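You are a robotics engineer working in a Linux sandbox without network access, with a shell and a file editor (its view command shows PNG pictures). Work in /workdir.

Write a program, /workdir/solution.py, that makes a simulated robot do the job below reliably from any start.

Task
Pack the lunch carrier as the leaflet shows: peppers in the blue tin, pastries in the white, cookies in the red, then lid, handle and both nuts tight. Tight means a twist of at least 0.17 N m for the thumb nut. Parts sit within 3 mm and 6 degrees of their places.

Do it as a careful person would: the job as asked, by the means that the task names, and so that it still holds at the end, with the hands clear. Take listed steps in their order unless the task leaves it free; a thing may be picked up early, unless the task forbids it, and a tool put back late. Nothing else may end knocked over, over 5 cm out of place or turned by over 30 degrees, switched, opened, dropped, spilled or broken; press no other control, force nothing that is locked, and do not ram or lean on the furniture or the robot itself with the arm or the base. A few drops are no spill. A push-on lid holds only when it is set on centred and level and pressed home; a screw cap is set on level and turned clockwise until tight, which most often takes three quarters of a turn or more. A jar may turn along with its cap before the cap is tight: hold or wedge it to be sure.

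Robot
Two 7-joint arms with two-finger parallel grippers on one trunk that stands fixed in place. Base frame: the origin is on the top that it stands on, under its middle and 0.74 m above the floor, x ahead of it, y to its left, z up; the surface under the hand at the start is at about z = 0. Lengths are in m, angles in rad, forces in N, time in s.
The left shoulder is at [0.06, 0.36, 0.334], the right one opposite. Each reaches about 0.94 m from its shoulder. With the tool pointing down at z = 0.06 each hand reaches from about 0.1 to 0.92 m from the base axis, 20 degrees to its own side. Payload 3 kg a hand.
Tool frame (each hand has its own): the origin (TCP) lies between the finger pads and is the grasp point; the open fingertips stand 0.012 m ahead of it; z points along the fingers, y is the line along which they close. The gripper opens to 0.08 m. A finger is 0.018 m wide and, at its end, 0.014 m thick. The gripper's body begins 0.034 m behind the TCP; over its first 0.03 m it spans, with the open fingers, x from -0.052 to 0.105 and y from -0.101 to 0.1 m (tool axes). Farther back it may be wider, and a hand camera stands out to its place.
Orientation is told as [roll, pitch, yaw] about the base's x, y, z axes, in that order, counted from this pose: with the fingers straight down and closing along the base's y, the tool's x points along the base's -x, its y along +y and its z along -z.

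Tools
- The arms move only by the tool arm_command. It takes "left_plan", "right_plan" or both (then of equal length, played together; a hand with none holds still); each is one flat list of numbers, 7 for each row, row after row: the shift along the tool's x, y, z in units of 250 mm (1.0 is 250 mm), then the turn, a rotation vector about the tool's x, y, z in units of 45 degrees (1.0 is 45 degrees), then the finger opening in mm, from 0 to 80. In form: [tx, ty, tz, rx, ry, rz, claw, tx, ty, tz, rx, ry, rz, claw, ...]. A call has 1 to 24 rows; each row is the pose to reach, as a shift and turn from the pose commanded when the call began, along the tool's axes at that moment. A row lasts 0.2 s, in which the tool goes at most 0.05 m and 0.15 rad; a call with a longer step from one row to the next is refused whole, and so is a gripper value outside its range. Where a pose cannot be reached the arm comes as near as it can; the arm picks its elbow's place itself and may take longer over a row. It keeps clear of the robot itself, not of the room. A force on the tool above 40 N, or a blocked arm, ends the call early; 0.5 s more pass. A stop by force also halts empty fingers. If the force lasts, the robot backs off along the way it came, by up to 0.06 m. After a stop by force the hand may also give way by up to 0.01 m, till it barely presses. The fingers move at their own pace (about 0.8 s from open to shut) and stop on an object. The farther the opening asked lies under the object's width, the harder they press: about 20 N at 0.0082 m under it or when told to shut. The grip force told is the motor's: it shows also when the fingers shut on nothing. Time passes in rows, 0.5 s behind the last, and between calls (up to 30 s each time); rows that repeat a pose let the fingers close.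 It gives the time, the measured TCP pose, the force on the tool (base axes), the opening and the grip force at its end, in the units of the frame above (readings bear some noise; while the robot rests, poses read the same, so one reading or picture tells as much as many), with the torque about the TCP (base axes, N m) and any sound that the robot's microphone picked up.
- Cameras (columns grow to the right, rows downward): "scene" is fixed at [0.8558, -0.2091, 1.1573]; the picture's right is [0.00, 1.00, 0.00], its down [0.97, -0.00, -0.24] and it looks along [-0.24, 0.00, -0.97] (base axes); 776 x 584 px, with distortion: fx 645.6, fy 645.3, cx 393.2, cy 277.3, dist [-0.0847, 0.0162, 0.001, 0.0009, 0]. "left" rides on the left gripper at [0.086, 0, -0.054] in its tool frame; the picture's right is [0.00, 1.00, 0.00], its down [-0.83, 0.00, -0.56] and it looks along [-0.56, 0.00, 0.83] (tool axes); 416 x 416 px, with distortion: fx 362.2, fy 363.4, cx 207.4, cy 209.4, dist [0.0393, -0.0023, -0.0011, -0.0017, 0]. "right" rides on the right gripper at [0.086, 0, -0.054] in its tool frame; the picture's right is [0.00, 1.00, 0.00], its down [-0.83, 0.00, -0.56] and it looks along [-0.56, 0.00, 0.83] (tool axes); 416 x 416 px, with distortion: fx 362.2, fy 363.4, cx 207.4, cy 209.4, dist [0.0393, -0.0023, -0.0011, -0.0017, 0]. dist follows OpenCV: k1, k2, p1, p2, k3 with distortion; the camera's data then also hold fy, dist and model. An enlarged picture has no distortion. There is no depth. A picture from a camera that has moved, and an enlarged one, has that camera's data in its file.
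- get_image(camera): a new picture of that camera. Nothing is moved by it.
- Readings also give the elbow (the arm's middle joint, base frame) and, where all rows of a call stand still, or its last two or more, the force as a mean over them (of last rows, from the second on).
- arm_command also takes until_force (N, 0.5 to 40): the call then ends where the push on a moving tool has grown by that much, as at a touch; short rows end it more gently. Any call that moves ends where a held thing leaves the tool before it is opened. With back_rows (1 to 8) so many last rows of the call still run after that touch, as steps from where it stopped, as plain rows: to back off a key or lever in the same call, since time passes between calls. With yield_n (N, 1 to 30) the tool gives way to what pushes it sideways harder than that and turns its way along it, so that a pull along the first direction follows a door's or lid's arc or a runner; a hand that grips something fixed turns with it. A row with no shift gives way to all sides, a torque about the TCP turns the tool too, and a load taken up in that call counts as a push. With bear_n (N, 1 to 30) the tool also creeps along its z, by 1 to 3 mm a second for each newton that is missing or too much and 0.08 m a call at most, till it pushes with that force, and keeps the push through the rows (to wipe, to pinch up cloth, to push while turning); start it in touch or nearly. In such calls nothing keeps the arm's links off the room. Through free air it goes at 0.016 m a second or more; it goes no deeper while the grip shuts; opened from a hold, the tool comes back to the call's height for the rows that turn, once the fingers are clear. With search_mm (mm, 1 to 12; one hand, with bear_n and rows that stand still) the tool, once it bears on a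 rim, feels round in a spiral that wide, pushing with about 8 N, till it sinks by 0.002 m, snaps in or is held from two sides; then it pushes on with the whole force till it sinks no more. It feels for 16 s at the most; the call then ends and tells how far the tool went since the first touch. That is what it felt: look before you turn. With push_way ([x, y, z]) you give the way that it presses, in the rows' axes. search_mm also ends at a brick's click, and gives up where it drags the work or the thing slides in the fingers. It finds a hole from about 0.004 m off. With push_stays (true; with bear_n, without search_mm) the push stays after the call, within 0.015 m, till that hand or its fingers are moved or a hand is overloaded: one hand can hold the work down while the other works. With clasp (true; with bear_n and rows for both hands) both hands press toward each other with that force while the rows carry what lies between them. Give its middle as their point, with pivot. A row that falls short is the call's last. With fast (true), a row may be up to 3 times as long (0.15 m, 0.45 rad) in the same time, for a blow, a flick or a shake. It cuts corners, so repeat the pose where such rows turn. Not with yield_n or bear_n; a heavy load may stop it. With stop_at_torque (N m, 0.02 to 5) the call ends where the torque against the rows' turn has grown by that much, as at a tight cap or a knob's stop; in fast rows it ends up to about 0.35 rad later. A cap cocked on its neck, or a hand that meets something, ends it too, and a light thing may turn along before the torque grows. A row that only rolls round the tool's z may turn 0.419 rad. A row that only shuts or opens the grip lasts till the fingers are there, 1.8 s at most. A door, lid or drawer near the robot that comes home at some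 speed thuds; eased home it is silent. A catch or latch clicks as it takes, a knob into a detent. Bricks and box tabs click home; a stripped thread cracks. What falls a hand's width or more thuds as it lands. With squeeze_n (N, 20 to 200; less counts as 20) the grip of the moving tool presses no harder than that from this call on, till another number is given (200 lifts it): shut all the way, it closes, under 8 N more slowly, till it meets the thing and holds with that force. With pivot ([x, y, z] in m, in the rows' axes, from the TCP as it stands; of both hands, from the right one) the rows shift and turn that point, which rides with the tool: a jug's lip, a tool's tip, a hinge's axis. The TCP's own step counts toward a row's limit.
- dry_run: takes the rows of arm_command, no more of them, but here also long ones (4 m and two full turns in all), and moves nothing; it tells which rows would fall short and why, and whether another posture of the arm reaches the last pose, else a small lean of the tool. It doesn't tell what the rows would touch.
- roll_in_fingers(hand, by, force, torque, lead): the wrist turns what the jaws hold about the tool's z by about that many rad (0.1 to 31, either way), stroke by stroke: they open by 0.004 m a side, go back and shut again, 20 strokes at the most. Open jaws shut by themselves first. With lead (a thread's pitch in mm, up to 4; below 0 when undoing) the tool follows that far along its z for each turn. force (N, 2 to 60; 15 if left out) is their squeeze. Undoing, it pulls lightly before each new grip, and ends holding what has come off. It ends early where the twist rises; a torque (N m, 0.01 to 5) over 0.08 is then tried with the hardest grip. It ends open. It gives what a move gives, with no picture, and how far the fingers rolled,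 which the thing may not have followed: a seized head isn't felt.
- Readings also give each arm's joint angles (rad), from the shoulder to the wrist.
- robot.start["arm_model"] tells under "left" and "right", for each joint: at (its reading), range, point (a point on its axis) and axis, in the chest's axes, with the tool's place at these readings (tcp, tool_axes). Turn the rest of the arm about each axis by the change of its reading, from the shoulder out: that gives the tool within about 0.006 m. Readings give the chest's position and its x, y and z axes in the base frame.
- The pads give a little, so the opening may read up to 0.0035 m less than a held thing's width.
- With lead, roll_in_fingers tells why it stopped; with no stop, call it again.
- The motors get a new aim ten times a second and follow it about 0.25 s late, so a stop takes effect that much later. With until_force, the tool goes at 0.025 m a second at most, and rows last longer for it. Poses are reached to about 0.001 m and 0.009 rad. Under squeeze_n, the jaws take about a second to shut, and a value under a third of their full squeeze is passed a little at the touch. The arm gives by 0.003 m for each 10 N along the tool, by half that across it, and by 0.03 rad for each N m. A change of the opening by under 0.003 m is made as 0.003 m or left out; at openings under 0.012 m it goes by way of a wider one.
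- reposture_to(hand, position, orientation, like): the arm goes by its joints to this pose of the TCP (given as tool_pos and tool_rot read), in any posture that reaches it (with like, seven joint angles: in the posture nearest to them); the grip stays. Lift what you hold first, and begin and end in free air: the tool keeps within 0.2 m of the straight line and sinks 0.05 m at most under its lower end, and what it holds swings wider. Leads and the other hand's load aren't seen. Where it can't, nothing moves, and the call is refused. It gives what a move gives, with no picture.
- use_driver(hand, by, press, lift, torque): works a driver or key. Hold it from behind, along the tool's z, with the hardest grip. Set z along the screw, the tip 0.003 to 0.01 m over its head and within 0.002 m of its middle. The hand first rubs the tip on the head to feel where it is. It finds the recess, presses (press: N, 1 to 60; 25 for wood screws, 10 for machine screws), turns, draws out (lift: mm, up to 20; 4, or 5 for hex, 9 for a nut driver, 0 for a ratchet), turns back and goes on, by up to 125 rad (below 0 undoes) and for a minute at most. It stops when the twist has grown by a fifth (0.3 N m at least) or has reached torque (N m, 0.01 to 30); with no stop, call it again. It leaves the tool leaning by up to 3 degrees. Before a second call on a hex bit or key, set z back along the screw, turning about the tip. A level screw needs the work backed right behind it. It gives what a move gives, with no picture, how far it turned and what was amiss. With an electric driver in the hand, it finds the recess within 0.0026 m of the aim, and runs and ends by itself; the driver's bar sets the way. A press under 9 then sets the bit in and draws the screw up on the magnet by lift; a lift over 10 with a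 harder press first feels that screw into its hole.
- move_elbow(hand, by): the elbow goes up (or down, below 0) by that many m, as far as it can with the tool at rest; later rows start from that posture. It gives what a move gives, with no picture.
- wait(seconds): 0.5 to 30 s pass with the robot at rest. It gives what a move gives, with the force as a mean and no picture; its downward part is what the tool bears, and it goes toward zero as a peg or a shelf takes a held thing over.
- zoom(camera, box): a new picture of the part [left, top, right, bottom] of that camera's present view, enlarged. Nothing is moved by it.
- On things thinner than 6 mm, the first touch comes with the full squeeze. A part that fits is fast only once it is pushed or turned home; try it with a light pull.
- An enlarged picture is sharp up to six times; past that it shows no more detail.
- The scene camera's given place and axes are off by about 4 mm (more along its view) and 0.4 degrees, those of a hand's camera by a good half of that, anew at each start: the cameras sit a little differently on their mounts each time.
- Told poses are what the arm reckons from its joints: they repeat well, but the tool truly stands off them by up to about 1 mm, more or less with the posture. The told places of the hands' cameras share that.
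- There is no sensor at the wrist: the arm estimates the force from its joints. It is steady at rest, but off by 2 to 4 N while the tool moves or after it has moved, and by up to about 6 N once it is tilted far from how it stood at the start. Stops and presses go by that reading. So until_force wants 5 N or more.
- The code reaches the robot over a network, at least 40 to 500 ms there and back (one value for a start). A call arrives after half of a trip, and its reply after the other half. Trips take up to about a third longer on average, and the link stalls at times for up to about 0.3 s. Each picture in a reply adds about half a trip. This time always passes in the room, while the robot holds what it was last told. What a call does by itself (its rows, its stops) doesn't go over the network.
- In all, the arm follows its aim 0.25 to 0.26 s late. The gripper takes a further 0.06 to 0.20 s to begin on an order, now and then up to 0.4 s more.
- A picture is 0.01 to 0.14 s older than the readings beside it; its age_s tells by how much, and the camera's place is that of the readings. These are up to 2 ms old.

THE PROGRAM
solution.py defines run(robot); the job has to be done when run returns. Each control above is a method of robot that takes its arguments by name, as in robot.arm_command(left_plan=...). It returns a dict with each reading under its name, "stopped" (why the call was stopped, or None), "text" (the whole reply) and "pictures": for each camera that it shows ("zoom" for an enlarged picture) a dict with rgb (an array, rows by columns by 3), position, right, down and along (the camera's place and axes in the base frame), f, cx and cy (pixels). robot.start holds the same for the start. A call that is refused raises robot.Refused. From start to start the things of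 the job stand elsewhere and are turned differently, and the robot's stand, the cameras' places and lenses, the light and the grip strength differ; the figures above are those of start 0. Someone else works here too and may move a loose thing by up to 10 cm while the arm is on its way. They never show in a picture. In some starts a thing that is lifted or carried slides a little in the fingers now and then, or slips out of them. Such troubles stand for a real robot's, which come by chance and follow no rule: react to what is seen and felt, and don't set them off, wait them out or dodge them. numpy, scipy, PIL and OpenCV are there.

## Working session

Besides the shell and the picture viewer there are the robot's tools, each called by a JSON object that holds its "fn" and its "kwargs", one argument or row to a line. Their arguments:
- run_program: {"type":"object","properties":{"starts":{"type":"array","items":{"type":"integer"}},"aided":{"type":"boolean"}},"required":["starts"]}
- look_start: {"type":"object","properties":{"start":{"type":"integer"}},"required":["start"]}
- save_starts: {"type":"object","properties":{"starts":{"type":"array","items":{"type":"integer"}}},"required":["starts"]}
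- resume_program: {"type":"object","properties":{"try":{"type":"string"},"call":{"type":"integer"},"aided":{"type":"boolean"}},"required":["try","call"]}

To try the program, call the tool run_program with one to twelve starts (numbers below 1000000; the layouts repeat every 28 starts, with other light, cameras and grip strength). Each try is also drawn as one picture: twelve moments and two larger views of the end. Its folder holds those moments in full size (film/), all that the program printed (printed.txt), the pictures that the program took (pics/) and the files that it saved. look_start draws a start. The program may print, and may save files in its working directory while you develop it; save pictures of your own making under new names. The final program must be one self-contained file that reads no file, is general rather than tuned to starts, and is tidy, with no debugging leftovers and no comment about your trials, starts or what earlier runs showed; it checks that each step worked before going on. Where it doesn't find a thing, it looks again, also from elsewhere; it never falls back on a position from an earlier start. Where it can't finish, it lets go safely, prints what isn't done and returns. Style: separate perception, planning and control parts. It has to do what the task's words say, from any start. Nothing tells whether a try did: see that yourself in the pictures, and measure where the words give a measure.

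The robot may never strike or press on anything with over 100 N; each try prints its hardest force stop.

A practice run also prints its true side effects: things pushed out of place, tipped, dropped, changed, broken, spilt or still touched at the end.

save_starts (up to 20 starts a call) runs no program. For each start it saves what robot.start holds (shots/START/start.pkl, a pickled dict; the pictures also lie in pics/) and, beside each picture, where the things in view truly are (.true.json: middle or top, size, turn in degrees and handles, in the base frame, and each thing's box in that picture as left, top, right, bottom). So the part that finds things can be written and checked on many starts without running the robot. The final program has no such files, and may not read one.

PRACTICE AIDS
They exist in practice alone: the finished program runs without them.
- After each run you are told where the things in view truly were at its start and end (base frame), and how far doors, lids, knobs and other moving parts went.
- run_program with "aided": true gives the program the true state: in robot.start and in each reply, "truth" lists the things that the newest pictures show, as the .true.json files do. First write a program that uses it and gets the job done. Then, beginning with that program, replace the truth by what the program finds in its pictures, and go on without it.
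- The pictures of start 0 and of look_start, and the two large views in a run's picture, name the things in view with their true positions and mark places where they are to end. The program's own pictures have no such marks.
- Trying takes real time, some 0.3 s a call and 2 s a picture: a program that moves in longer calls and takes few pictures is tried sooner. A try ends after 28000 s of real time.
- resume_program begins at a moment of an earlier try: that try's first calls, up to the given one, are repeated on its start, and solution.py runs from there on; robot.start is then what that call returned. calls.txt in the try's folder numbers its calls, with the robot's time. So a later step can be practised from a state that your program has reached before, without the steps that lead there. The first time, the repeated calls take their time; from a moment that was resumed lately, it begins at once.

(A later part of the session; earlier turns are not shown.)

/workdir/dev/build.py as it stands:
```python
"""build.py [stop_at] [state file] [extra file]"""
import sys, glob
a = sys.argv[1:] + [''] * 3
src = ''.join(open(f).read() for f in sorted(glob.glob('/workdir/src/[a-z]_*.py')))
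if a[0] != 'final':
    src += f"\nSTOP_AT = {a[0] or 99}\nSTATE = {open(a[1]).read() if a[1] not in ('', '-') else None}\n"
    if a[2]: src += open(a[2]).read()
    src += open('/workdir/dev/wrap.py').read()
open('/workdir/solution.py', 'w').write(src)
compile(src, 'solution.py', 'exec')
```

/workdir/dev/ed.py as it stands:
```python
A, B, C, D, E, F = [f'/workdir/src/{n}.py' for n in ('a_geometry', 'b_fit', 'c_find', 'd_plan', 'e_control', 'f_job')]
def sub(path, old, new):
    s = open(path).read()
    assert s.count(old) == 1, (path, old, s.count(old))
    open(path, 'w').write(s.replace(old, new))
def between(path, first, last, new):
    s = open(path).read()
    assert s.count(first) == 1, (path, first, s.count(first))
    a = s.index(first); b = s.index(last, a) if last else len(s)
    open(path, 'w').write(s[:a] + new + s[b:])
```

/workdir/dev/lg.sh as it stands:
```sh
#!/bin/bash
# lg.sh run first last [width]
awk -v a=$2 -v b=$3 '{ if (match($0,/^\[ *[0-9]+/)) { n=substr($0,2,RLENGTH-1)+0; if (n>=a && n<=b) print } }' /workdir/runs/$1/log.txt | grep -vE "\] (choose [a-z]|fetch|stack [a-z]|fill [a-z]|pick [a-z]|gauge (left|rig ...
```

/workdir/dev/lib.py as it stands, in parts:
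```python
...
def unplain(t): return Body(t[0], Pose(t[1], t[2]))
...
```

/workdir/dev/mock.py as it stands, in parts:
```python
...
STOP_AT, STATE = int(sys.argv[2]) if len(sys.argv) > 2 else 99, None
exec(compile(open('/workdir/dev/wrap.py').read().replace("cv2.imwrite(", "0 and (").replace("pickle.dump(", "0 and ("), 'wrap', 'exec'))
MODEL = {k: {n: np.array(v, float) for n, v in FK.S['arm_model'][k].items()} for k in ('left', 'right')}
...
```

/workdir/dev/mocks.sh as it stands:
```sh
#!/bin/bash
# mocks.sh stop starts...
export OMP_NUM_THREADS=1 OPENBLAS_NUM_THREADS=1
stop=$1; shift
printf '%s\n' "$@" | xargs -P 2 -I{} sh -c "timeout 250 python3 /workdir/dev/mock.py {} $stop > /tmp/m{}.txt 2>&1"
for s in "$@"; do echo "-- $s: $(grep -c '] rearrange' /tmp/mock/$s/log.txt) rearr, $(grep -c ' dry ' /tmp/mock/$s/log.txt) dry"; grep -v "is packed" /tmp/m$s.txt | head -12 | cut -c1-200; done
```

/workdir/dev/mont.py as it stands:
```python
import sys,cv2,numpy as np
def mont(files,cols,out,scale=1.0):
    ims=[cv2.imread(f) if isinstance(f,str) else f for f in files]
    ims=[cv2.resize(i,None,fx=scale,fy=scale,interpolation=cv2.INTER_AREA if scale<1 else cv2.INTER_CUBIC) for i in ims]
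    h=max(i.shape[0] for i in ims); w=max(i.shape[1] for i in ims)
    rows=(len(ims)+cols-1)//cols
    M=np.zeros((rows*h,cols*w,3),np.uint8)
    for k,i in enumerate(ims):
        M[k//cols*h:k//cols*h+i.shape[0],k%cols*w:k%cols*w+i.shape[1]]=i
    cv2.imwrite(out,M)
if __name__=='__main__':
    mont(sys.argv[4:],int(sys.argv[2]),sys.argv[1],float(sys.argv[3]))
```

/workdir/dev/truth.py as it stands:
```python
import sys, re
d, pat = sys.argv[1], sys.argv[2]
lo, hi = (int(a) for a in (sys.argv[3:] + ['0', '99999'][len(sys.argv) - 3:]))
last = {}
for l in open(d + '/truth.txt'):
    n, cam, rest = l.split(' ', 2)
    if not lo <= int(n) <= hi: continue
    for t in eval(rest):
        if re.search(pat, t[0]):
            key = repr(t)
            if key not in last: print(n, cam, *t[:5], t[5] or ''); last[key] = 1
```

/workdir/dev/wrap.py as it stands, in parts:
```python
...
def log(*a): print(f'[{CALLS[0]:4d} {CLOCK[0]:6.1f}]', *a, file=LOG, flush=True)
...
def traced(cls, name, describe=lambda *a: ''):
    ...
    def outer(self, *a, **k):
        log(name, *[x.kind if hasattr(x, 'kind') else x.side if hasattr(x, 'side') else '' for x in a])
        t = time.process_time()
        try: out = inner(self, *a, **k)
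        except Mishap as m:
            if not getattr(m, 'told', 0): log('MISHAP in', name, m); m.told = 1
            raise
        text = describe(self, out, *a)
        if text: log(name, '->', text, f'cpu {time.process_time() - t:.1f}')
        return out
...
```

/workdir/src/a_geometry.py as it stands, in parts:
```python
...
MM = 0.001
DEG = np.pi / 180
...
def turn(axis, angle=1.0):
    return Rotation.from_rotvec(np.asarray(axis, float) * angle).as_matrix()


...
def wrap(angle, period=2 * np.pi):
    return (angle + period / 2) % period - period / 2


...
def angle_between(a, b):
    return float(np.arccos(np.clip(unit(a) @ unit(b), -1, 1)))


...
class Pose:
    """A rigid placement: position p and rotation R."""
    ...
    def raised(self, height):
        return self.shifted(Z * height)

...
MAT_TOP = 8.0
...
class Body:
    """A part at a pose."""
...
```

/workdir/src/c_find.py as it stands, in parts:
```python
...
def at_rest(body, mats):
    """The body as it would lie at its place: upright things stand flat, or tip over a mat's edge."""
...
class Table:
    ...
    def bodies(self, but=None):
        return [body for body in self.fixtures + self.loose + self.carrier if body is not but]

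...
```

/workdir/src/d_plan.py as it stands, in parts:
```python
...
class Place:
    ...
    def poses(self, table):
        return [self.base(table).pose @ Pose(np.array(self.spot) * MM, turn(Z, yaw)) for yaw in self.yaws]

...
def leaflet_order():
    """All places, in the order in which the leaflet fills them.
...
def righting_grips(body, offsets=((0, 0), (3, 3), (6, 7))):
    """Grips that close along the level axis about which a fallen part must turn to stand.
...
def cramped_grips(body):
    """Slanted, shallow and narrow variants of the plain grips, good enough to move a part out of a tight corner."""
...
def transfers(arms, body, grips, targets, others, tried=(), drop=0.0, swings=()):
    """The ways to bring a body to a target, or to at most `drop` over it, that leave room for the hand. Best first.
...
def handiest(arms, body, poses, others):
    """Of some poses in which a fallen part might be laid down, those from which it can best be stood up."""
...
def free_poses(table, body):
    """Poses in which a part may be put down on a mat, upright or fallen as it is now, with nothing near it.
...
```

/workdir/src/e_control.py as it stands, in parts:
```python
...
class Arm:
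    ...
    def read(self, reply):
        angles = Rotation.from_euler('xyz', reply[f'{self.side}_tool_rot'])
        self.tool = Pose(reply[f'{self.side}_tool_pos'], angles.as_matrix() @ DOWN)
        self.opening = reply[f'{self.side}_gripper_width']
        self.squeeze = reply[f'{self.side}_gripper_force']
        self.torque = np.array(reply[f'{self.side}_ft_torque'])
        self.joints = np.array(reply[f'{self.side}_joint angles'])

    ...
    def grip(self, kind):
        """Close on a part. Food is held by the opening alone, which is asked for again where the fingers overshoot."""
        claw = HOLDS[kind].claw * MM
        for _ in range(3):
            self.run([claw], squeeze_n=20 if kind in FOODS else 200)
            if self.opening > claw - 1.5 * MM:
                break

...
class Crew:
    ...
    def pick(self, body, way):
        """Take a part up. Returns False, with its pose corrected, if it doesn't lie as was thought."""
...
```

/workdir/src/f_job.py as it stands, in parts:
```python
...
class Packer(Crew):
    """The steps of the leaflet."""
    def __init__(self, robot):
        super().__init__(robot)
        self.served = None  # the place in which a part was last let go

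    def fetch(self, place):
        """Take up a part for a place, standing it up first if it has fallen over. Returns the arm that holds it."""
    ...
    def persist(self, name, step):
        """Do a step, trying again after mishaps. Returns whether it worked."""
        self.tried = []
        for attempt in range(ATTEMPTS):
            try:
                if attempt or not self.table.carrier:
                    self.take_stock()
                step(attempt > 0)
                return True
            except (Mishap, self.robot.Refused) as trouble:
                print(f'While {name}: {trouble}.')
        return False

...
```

```bash
cd /workdir; sed -i 's/^def lug_support.*/&/' dev/mock.py; (bash dev/mocks.sh 99 5 18 22 13 27 16 6 11 14 2 > /tmp/mocks1.txt 2>&1); cat /tmp/mocks1.txt
```

```text
-- 5: 3 rearr, 0 dry
[533 680] end
start 5 cpu 62 {'elbow': 17.0, 'hinge': 0.682, 'link': 0.026, 'hand': 1.0, 'repost': 0.0}
-- 18: 1 rearr, 0 dry
[496 645] end
start 18 cpu 44 {'elbow': 17.0, 'hinge': 0.52, 'link': 0.045, 'hand': 1.0, 'repost': 0.0}
-- 22: 1 rearr, 0 dry
[518 664] end
start 22 cpu 53 {'elbow': 21.0, 'hinge': 0.928, 'link': 0.075, 'hand': 1.0, 'repost': 0.0}
-- 13: 5 rearr, 0 dry
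While packing a nut: there is no room for the hand at the nut.
While packing a nut: there is no room for the hand at the nut.
While packing a nut: there is no room for the hand at the nut.
While packing a nut: there is no room for the hand at the nut.
While packing a nut: there is no room for the hand at the nut.
Not done: packing a nut, running the second nut down, tightening the first nut, tightening the second nut.
[404 471] end
start 13 cpu 70 {'elbow': 9.0, 'hinge': 0.398, 'link': 0.043, 'hand': 1.0, 'repost': 0.0}
-- 27: 1 rearr, 0 dry
[111] LINK right 2 [-0.14  0.76  0.54  2.09  0.63  0.21 -1.81] [ 0.6  -0.11  0.02]
[112] LINK right 2 [-0.14  0.76  0.54  2.09  0.63  0.21 -1.81] [ 0.6  -0.11  0.02]
[507 657] end
start 27 cpu 47 {'elbow': 21.0, 'hinge': 0.576, 'link': 0.002, 'hand': 1.0, 'repost': 0.0}
-- 16: 2 rearr, 0 dry
[510 655] end
start 16 cpu 68 {'elbow': 14.0, 'hinge': 0.496, 'link': 0.023, 'hand': 1.0, 'repost': 0.0}
-- 6: 0 rearr, 0 dry
[474 602] end
start 6 cpu 41 {'elbow': 10.0, 'hinge': 0.427, 'link': 0.07, 'hand': 1.0, 'repost': 0.0}
-- 11: 1 rearr, 0 dry
[507 657] end
start 11 cpu 52 {'elbow': 16.0, 'hinge': 0.411, 'link': 0.033, 'hand': 1.0, 'repost': 0.0}
-- 14: 3 rearr, 0 dry
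[505 646] end
start 14 cpu 66 {'elbow': 14.0, 'hinge': 0.574, 'link': 0.039, 'hand': 1.0, 'repost': 0.0}
-- 2: 3 rearr, 0 dry
[539 690] end
start 2 cpu 59 {'elbow': 8.0, 'hinge': 0.441, 'link': 0.037, 'hand': 1.0, 'repost': 0.0}
```

```bash
cd /workdir; python3 - <<'EOF'
import pickle, numpy as np
np.set_printoptions(precision=3, suppress=True)
for s in (13, 27):
    d = pickle.load(open(f'/workdir/v/det{s}.pkl','rb'))
    for k,v in d.items():
        for t in v: print(s, t[0], t[1], 'tilt', round(np.degrees(np.arccos(t[2][2,2]))), 'yaw', round(np.degrees(np.arctan2(t[2][1,0], t[2][0,0]))))
EOF
grep -E "choose ->|=====|rearrange" /tmp/mock/13/log.txt | cut -c1-200 | sed -n 28,60p;  grep -E "choose ->|=====|rearrange" /tmp/mock/27/log.txt | cut -c1-200 | sed -n 5,14p; grep -h -A12 "===== 16" runs/027_start13/log.txt | cut -c1-200 | grep choose
```

```text
13 food mat [0.515 0.098 0.   ] tilt 0 yaw 0
13 tin mat [ 0.504 -0.476 -0.   ] tilt 0 yaw 0
13 leaflet [0.3   0.083 0.   ] tilt 0 yaw 6
13 pastry [ 0.553 -0.015  0.008] tilt 0 yaw 0
13 cookie [0.413 0.182 0.008] tilt 0 yaw 0
13 cookie [0.488 0.272 0.005] tilt 21 yaw 3
13 pastry [0.546 0.093 0.008] tilt 0 yaw 0
13 lid [ 0.409 -0.622  0.008] tilt 0 yaw 0
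13 cookie [0.476 0.057 0.008] tilt 0 yaw 0
13 cookie [ 0.457 -0.019  0.008] tilt 0 yaw 0
13 nut [0.426 0.247 0.008] tilt 0 yaw 0
13 nut [0.591 0.271 0.013] tilt 100 yaw -132
13 handle [0.386 0.041 0.008] tilt 0 yaw 90
13 red tin [ 0.319 -0.393  0.005] tilt 8 yaw 155
13 pepper [ 0.639 -0.05   0.008] tilt 0 yaw 0
13 pepper [0.588 0.2   0.008] tilt 0 yaw 0
13 blue tin [ 0.597 -0.38   0.008] tilt 0 yaw 76
13 white tin [ 0.612 -0.604  0.008] tilt 0 yaw 115
13 pepper [0.648 0.119 0.008] tilt 0 yaw 0
13 pepper [0.628 0.058 0.008] tilt 0 yaw 0
13 frame [ 0.535 -0.18   0.   ] tilt 0 yaw 20
27 food mat [ 0.519  0.103 -0.   ] tilt 0 yaw 0
27 tin mat [ 0.497 -0.494 -0.   ] tilt 0 yaw 0
27 leaflet [0.308 0.098 0.   ] tilt 0 yaw 5
27 pastry [ 0.554 -0.015  0.008] tilt 0 yaw 0
27 pastry [0.555 0.074 0.008] tilt 0 yaw 0
27 lid [ 0.418 -0.589  0.008] tilt 0 yaw 0
27 cookie [ 0.477 -0.02   0.008] tilt 0 yaw 0
27 cookie [0.532 0.147 0.008] tilt 0 yaw 0
27 cookie [0.478 0.058 0.008] tilt 0 yaw 0
27 nut [0.394 0.185 0.008] tilt 0 yaw 0
27 cookie [0.437 0.278 0.004] tilt 19 yaw 1
27 nut [0.633 0.082 0.008] tilt 0 yaw 0
27 pepper [0.578 0.285 0.   ] tilt 1 yaw 1
27 red tin [ 0.309 -0.409  0.005] tilt 7 yaw 170
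27 handle [0.407 0.06  0.008] tilt 0 yaw 90
27 blue tin [ 0.603 -0.378  0.008] tilt 0 yaw 82
27 white tin [ 0.602 -0.575  0.008] tilt 0 yaw 33
27 pepper [ 0.606 -0.085  0.017] tilt 84 yaw -95
27 pepper [ 0.629 -0.021  0.008] tilt 0 yaw 0
27 pepper [0.629 0.158 0.008] tilt 0 yaw 0
27 frame [ 0.429 -0.215 -0.   ] tilt 0 yaw 173
[ 279  348.0] choose -> right pick [ 409.03 -622.14   36.5 ] h-0 lean 0 release [ 535.28 -179.71  150.5 ] h20 lean 0 gripcost 0.0 cpu 0.6
[ 297  369.0] ===== 15 packing a handle
[ 301  372.1] choose -> left pick [385.8   41.45  44.2 ] h-90 lean 0 release [ 535.28 -179.71  184.2 ] h-160 lean 0 gripcost 0.0 cpu 0.6
[ 319  390.6] ===== 16 packing a nut
[ 322  392.9] choose -> left pick [426.12 246.86  23.5 ] h-120 lean 0 release [ 469.31 -203.12  173.5 ] h-160 lean 0 gripcost 0.0 cpu 0.5
[ 341  412.0] ===== 17 packing a nut
[ 345  418.0] choose -> none cpu 1.2
[ 345  418.0] rearrange nut
[ 345  418.0] choose -> none cpu 1.2
[ 345  418.0] choose -> none cpu 1.1
[ 345  418.0] MISHAP in rearrange there is no room for the hand at the nut
[ 359  432.0] choose -> none cpu 1.1
[ 359  432.0] rearrange nut
[ 359  432.0] choose -> none cpu 1.1
[ 359  432.0] choose -> none cpu 1.7
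[ 359  432.0] MISHAP in rearrange there is no room for the hand at the nut
[ 373  443.8] choose -> none cpu 1.5
[ 373  443.8] rearrange nut
[ 373  443.8] choose -> none cpu 1.6
[ 373  443.8] choose -> none cpu 1.6
[ 373  443.8] MISHAP in rearrange there is no room for the hand at the nut
[ 387  455.6] choose -> none cpu 1.5
[ 387  455.6] rearrange nut
[ 387  455.6] choose -> none cpu 1.6
[ 387  455.6] choose -> none cpu 1.6
[ 387  455.6] MISHAP in rearrange there is no room for the hand at the nut
[ 401  467.4] choose -> none cpu 1.3
[ 401  467.4] rearrange nut
[ 401  467.4] choose -> none cpu 1.4
[ 401  467.4] choose -> none cpu 1.6
[ 401  467.4] MISHAP in rearrange there is no room for the hand at the nut
[  65   85.7] ===== 3 packing a pepper
[  67   85.7] choose -> left pick [628.62 151.86  41.  ] h-90 lean 13 release [ 449.85 -199.03   43.3 ] h-142 lean 13 gripcost 0 cpu 0.7
[  82  108.7] ===== 4 packing a pepper
[  86  112.2] choose -> left pick [575.84 279.7   33.55] h-104 lean 12 release [ 445.49 -235.41   43.3 ] h128 lean 13 gripcost 0 cpu 1.1
[ 101  136.4] ===== 5 packing a pepper
[ 106  144.7] choose -> none cpu 1.7
[ 106  144.7] rearrange pepper
[ 109  147.6] choose -> right pick [ 602.91 -109.16   19.68] h83 lean 28 release [640.02 -33.78  32.09] h113 lean 56 gripcost 0.0 cpu 6.8
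[ 125  169.5] choose -> left pick [640.88 -39.92  41.  ] h-82 lean 13 release [ 413.48 -194.67   43.3 ] h-52 lean 13 gripcost 0 cpu 1.3
[ 141  193.8] ===== 6 packing a white tin
[ 323  570.7] choose nut  
[ 326  578.3] choose -> left pick [425.93 246.86  23.5 ] h-120 lean 0 release [ 468.87 -202.96  173.5 ] h-161 lean 0 gripcost 0.0 cpu 0.7
```

```bash
cd /workdir; cat > /tmp/n1.py <<'EOF'
import sys; sys.path.insert(0,'/workdir/dev')
from lib import *
st = pickle.load(open('/workdir/shots/13/start.pkl','rb'))
class R: start = st
P = Packer(R())
D = pickle.load(open('/workdir/v/det13.pkl','rb'))
T = P.table
for k, v in D.items(): setattr(T, k, [unplain(t) for t in v])
nut = [b for b in T.loose if b.kind == 'nut'][1]; T.loose = [nut]
place = leaflet_order()[-1]
for xy in ((0.591, 0.271), (0.5, 0.1), (0.45, -0.1), (0.62, -0.25)):
  for yaw in range(0, 180, 45):
    nut.pose = at_rest(Body('nut', Pose((*xy, 0.02), turn(Z, yaw*DEG) @ turn(Y, np.pi/2))), T.mats).pose
    out = []
    for flip in (0, 1):
        if flip: nut.pose = Pose(nut.pose(Z * 12 * MM), nut.pose.R @ turn(X, np.pi))
        w = transfers(P.arms, nut, righting_grips(nut), place.poses(T), T.bodies(but=nut))
        spots = free_poses(T, nut); up = [Pose((*p.p[:2], MAT_TOP * MM), turn(Z, p.yaw)) for p in spots]
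        w2 = transfers(P.arms, nut, righting_grips(nut), up, T.bodies(but=nut))
        out.append((len(w), len(w2), [round(angle_between(x.R[:,2], -Z)/DEG) for x in (w[0].pick, w[0].release)] if w else ''))
    print(xy, yaw, nut.centre, out)
EOF
timeout 500 python3 /tmp/n1.py
```

```text
(0.591, 0.271) 0 [0.597  0.271  0.0167] [(10, 25, [54, 36]), (0, 0, '')]
(0.591, 0.271) 45 [0.5952 0.2752 0.0127] [(0, 0, ''), (0, 0, '')]
(0.591, 0.271) 90 [0.591  0.277  0.0123] [(36, 6, [50, 40]), (6, 0, [46, 44])]
(0.591, 0.271) 135 [0.5868 0.2752 0.0127] [(0, 0, ''), (0, 0, '')]
(0.5, 0.1) 0 [0.506  0.1    0.0203] [(49, 0, [50, 40]), (23, 0, [38, 52])]
(0.5, 0.1) 45 [0.5042 0.1042 0.0203] [(40, 0, [50, 40]), (19, 0, [50, 40])]
(0.5, 0.1) 90 [0.5    0.106  0.0203] [(47, 0, [50, 40]), (34, 0, [50, 40])]
(0.5, 0.1) 135 [0.4958 0.1042 0.0203] [(16, 0, [38, 52]), (54, 0, [50, 40])]
(0.45, -0.1) 0 [ 0.456  -0.1     0.0123] [(0, 0, ''), (0, 0, '')]
(0.45, -0.1) 45 [ 0.4542 -0.0958  0.0123] [(0, 0, ''), (1, 0, [10, 80])]
(0.45, -0.1) 90 [ 0.45   -0.094   0.0123] [(37, 0, [30, 60]), (0, 0, '')]
(0.45, -0.1) 135 [ 0.4458 -0.0958  0.0123] [(0, 0, ''), (5, 0, [18, 72])]
(0.62, -0.25) 0 [ 0.626  -0.25    0.0123] [(18, 6, [38, 52]), (0, 0, '')]
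(0.62, -0.25) 45 [ 0.6242 -0.2458  0.0123] [(0, 0, ''), (0, 0, '')]
(0.62, -0.25) 90 [ 0.62   -0.244   0.0123] [(0, 0, ''), (11, 0, [46, 44])]
(0.62, -0.25) 135 [ 0.6158 -0.2458  0.0123] [(0, 0, ''), (13, 3, [46, 44])]
```

```bash
cd /workdir; cat > /tmp/n2.py <<'EOF'
exec(open('/tmp/n1.py').read().split('for xy in')[0])
for xy, yaw in (((0.591, 0.271), 45), ((0.591, 0.271), 135), ((0.45, -0.1), 0), ((0.62, -0.25), 45), ((0.40, -0.2), 10), ((0.33, 0.1), 10)):
    nut.pose = at_rest(Body('nut', Pose((*xy, 0.02), turn(Z, yaw*DEG) @ turn(Y, np.pi/2))), T.mats).pose
    spots = free_poses(T, nut); t0 = time.time()
    good = handiest(P.arms, nut, spots, T.bodies(but=nut))
    w = transfers(P.arms, nut, cramped_grips(nut), good, T.bodies(but=nut))
    w3 = transfers(P.arms, nut, cramped_grips(nut), [p.raised(0.003) for p in good], T.bodies(but=nut))
    print(xy, yaw, len(spots), len(good), len(w), len(w3), (w[0].pick.p, w[0].grip.cost) if w else '', round(time.time() - t0))
EOF
timeout 500 python3 /tmp/n2.py
```

```text
(0.591, 0.271) 45 72 69 730 730 (array([0.6006, 0.2806, 0.022 ]), 6.675) 8
(0.591, 0.271) 135 72 69 358 358 (array([0.5814, 0.2806, 0.022 ]), 6.675) 7
(0.45, -0.1) 0 72 67 0 0  4
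(0.62, -0.25) 45 72 52 564 564 (array([ 0.6266, -0.2434,  0.0159]), 1.875) 7
(0.4, -0.2) 10 72 52 380 384 (array([ 0.4092, -0.1984,  0.0159]), 1.875) 10
(0.33, 0.1) 10 72 60 1148 1151 (array([0.3431, 0.1023, 0.0158]), 1.875) 13
```

```bash
cd /workdir; python3 - <<'EOF'
import sys; sys.path.insert(0, '/workdir/dev')
from ed import *
sub(F, """            except (Mishap, self.robot.Refused) as trouble:
                print(f'While {name}: {trouble}.')
""", """            except self.troubles as trouble:
                print(f'While {name}: {trouble}.')
""")
sub(F, """        except (Mishap, self.robot.Refused) as trouble:
            print(f'While taking""", """        except self.troubles as trouble:
            print(f'While taking""")
sub(F, """        self.served = None  # the place in which a part was last let go
""", """        self.served = None  # the place in which a part was last let go
        self.troubles = (Mishap, robot.Refused, ValueError, IndexError)  # the last two: a plan or fit with no solution
""")
import pickle, numpy as np
d = pickle.load(open('/workdir/v/det13.pkl','rb'))
d['loose'] = [(k, np.array([.589, .268, 0.0]), np.eye(3)) if k == 'nut' and R[2,2] < .5 else (k, p, R) for k, p, R in d['loose']]
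pickle.dump(d, open('/workdir/v/det13.pkl','wb'))
sub('/workdir/dev/wrap.py', """            raise
        text = describe""", """            raise
        except (ValueError, IndexError) as m:
            if not getattr(m, 'told', 0): log('MISHAP BUG', traceback.format_exc()); m.told = 1
            raise
        text = describe""")
EOF
timeout 100 python3 dev/mock.py 18 4 | tail -2; python3 dev/build.py 99; rm -rf /tmp/src030; cp -r src /tmp/src030; (nohup bash dev/mocks.sh 99 13 0 1 3 4 7 8 9 10 12 15 17 20 25 26 > /tmp/mocks2.txt 2>&1 &)
```

```text
[84 114] end
start 18 cpu 7 {'elbow': 5.0, 'hinge': 0.467, 'link': 0.045, 'hand': 1.0, 'repost': 0.0}
```

{"fn": "run_program", "kwargs": {
  "starts": [47,49,51,52],
  "aided": true
}}

```text
start 47: the program ran to its end; ended at 1005 s after 548 calls; force stops 0; side effects: none; picture: runs/030_start47/film.png
truly, at the start (base frame, m): carrier frame middle [0.458, -0.191, 0.082], turned -84.0 degrees; blue food tin middle [0.65, -0.355, 0.036], turned 73.0 degrees; white food tin middle [0.639, -0.589, 0.03], turned 29.0 degrees; red food tin middle [0.386, -0.397, 0.026], turned 150.0 degrees; stuffed pepper middle [0.63, -0.02, 0.029], turned 90.0 degrees; stuffed pepper middle [0.701, 0.034, 0.019], turned 88.0 degrees; stuffed pepper middle [0.63, 0.136, 0.029], turned 90.0 degrees; stuffed pepper middle [0.611, 0.204, 0.029], turned -122.0 degrees; coiled pastry middle [0.555, -0.015, 0.019], turned 90.0 degrees; coiled pastry middle [0.557, 0.108, 0.019], turned 113.0 degrees; syrup cookie middle [0.49, -0.033, 0.019], turned -124.0 degrees; syrup cookie middle [0.478, 0.058, 0.019], turned 90.0 degrees; syrup cookie middle [0.447, 0.208, 0.019], turned -154.0 degrees; syrup cookie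 middle [0.531, 0.289, 0.011], turned -7.0 degrees; carrier lid middle [0.396, -0.612, 0.021], turned 50.0 degrees; carrier handle middle [0.408, 0.06, 0.03], turned 90.0 degrees
truly, at the end (base frame, m): carrier frame middle [0.458, -0.192, 0.082], turned -85.0 degrees; blue food tin middle [0.458, -0.191, 0.032], turned 95.0 degrees; white food tin middle [0.458, -0.191, 0.076], turned 95.0 degrees; red food tin middle [0.458, -0.193, 0.11], turned -85.0 degrees; carrier lid middle [0.457, -0.193, 0.135], turned 116.0 degrees; carrier handle middle [0.457, -0.193, 0.17], turned 95.0 degrees; thumb nut middle [0.452, -0.122, 0.158], turned 133.0 degrees; thumb nut middle [0.464, -0.261, 0.158], turned -90.0 degrees; tin board middle [0.52, -0.475, 0.004], turned 90.0 degrees; teal t-shirt middle [0.184, -0.661, 0.031], its own corners (two of the hem, then the upper outer ends) [[0.15, -0.633, 0.002], [0.208, -0.644, 0.001], [0.27, -0.629, 0.001], [0.136, -0.698, 0.001]], the middle of its top edge [0.241, -0.676, 0.022], 20% lying open
The carrier is packed.
[548 1005] end

start 49: the program ran to its end; ended at 927 s after 558 calls; force stops 0; side effects: none; picture: runs/030_start49/film.png
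truly, at the start (base frame, m): carrier frame middle [0.534, -0.18, 0.082], turned -13.0 degrees; blue food tin middle [0.613, -0.401, 0.036], turned 178.0 degrees; white food tin middle [0.642, -0.615, 0.03], turned -111.0 degrees; red food tin middle [0.356, -0.393, 0.024], turned 161.0 degrees; stuffed pepper middle [0.662, -0.059, 0.029], turned 123.0 degrees; stuffed pepper middle [0.63, 0.058, 0.029], turned 90.0 degrees; stuffed pepper middle [0.63, 0.136, 0.029], turned 90.0 degrees; stuffed pepper middle [0.535, 0.311, 0.019], turned 4.0 degrees; coiled pastry middle [0.546, -0.04, 0.019], turned -166.0 degrees; coiled pastry middle [0.557, 0.098, 0.019], turned -92.0 degrees; syrup cookie middle [0.478, -0.02, 0.019], turned 90.0 degrees; syrup cookie middle [0.542, 0.03, 0.019], turned 85.0 degrees; syrup cookie middle [0.488, 0.104, 0.019], turned 30.0 degrees; syrup cookie middle [0.478, 0.214, 0.019], turned 90.0 degrees; carrier lid middle [0.417, -0.617, 0.021], turned 49.0 degrees; carrier handle middle [0.408, 0.06, 0.03], turned 90.0 degrees
truly, at the end (base frame, m): carrier frame middle [0.535, -0.18, 0.082], turned -15.0 degrees; blue food tin middle [0.536, -0.18, 0.032], turned 165.0 degrees; white food tin middle [0.535, -0.181, 0.076], turned -15.0 degrees; red food tin middle [0.536, -0.18, 0.11], turned 165.0 degrees; carrier lid middle [0.537, -0.18, 0.135], turned 34.0 degrees; carrier handle middle [0.535, -0.181, 0.17], turned -15.0 degrees; thumb nut middle [0.603, -0.198, 0.157], turned -93.0 degrees; thumb nut middle [0.467, -0.162, 0.158], turned 81.0 degrees; tin board middle [0.52, -0.475, 0.004], turned 90.0 degrees; teal t-shirt middle [0.184, -0.661, 0.031], its own corners (two of the hem, then the upper outer ends)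 [[0.15, -0.633, 0.002], [0.208, -0.644, 0.001], [0.27, -0.629, 0.001], [0.136, -0.698, 0.001]], the middle of its top edge [0.241, -0.676, 0.022], 20% lying open
The carrier is packed.
[558 926] end

start 51: the program ran to its end; ended at 232 s after 130 calls; force stops 0; side effects: none; picture: runs/030_start51/film.png
truly, at the start (base frame, m): carrier frame middle [0.529, -0.185, 0.082], turned -2.0 degrees; blue food tin middle [0.614, -0.406, 0.036], turned 83.0 degrees; white food tin middle [0.611, -0.602, 0.03], turned 133.0 degrees; red food tin middle [0.407, -0.379, 0.026], turned 120.0 degrees; stuffed pepper middle [0.666, -0.024, 0.029], turned -122.0 degrees; stuffed pepper middle [0.655, 0.054, 0.029], turned 30.0 degrees; stuffed pepper middle [0.466, 0.284, 0.022], turned -96.0 degrees; stuffed pepper middle [0.547, 0.101, 0.029], turned 20.0 degrees; coiled pastry middle [0.555, -0.015, 0.019], turned 90.0 degrees; coiled pastry middle [0.388, 0.2, 0.019], turned 113.0 degrees; syrup cookie middle [0.488, -0.021, 0.019], turned -80.0 degrees; syrup cookie middle [0.478, 0.058, 0.019], turned 90.0 degrees; syrup cookie middle [0.478, 0.136, 0.019], turned 90.0 degrees; syrup cookie middle [0.526, 0.216, 0.019], turned 55.0 degrees; carrier lid middle [0.393, -0.59, 0.021], turned -12.0 degrees; carrier handle middle [0.416, 0.006, 0.03], turned 95.0 degrees
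truly, at the end (base frame, m): carrier frame middle [0.527, -0.185, 0.082], turned -2.0 degrees; blue food tin middle [0.519, -0.176, 0.055], turned 163.0 degrees; white food tin middle [0.611, -0.602, 0.03], turned 133.0 degrees; red food tin middle [0.407, -0.379, 0.026], turned 120.0 degrees; stuffed pepper middle [0.666, -0.024, 0.029], turned -122.0 degrees; stuffed pepper middle [0.655, 0.054, 0.029], turned 30.0 degrees; stuffed pepper middle [0.466, 0.284, 0.022], turned -96.0 degrees; stuffed pepper middle [0.547, 0.101, 0.029], turned 20.0 degrees; coiled pastry middle [0.555, -0.015, 0.019], turned 90.0 degrees; coiled pastry middle [0.388, 0.2, 0.019], turned 113.0 degrees; syrup cookie middle [0.488, -0.021, 0.019], turned -80.0 degrees; syrup cookie middle [0.478, 0.058, 0.019], turned 90.0 degrees; syrup cookie middle [0.478, 0.136, 0.019], turned 90.0 degrees; syrup cookie middle [0.526, 0.216, 0.019], turned 55.0 degrees; carrier lid middle [0.393, -0.59, 0.021], turned -12.0 degrees; carrier handle middle [0.416, 0.006, 0.03], turned 95.0 degrees
While packing a blue tin: the blue tin is not in the fingers.
While packing a blue tin: no blue tin is to be seen.
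While packing a blue tin: no blue tin is to be seen.
While packing a blue tin: no blue tin is to be seen.
While packing a blue tin: no blue tin is to be seen.
Not done: packing a blue tin, packing a pepper, packing a pepper, packing a pepper, packing a pepper, packing a white tin, packing a pastry, packing a pastry, packing a red tin, packing a cookie, packing a cookie, packing a cookie, packing a cookie, packing a lid, packing a handle, packing a nut, packing a nut, running the second nut down, tightening the first nut, tightening the second nut.
[130 232] end

start 52: the program ran to its end; ended at 1419 s after 658 calls; force stops 0; side effects: none; picture: runs/030_start52/film.png
truly, at the start (base frame, m): carrier frame middle [0.48, -0.183, 0.082], turned 110.0 degrees; blue food tin middle [0.64, -0.415, 0.036], turned 99.0 degrees; white food tin middle [0.598, -0.61, 0.03], turned 136.0 degrees; red food tin middle [0.394, -0.404, 0.026], turned 25.0 degrees; stuffed pepper middle [0.645, -0.099, 0.019], turned 22.0 degrees; stuffed pepper middle [0.654, 0.051, 0.029], turned -134.0 degrees; stuffed pepper middle [0.63, 0.136, 0.029], turned 90.0 degrees; stuffed pepper middle [0.63, 0.214, 0.029], turned 90.0 degrees; coiled pastry middle [0.548, -0.035, 0.019], turned -166.0 degrees; coiled pastry middle [0.535, 0.132, 0.019], turned -171.0 degrees; syrup cookie middle [0.478, -0.02, 0.019], turned 90.0 degrees; syrup cookie middle [0.478, 0.058, 0.019], turned 90.0 degrees; syrup cookie middle [0.463, 0.162, 0.019], turned -150.0 degrees; syrup cookie middle [0.532, 0.283, 0.015], turned 51.0 degrees; carrier lid middle [0.399, -0.595, 0.021], turned -126.0 degrees; carrier handle middle [0.401, 0.034, 0.03], turned -107.0 degrees
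truly, at the end (base frame, m): carrier frame middle [0.481, -0.184, 0.082], turned 109.0 degrees; blue food tin middle [0.481, -0.184, 0.032], turned 110.0 degrees; white food tin middle [0.48, -0.184, 0.076], turned 109.0 degrees; red food tin middle [0.481, -0.183, 0.11], turned 109.0 degrees; carrier lid middle [0.481, -0.183, 0.135], turned -16.0 degrees; carrier handle middle [0.48, -0.185, 0.17], turned 109.0 degrees; thumb nut middle [0.457, -0.118, 0.157], turned -170.0 degrees; thumb nut middle [0.504, -0.25, 0.159], turned -56.0 degrees; tin board middle [0.509, -0.508, 0.004], turned 88.0 degrees; teal t-shirt middle [0.184, -0.661, 0.031], its own corners (two of the hem, then the upper outer ends) [[0.15, -0.633, 0.002], [0.208, -0.644, 0.001], [0.27, -0.629, 0.001], [0.136, -0.698, 0.001]], the middle of its top edge [0.241, -0.676, 0.022], 20% lying open
While packing a pepper: the pepper is not where it was seen.
While packing a pepper: the pepper is not in the fingers.
While packing a pepper: the pepper is not in the fingers.
While packing a cookie: there is no room for the hand at the cookie.
While packing a handle: the handle is not in the fingers.
The carrier is packed.
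[658 1419] end
```

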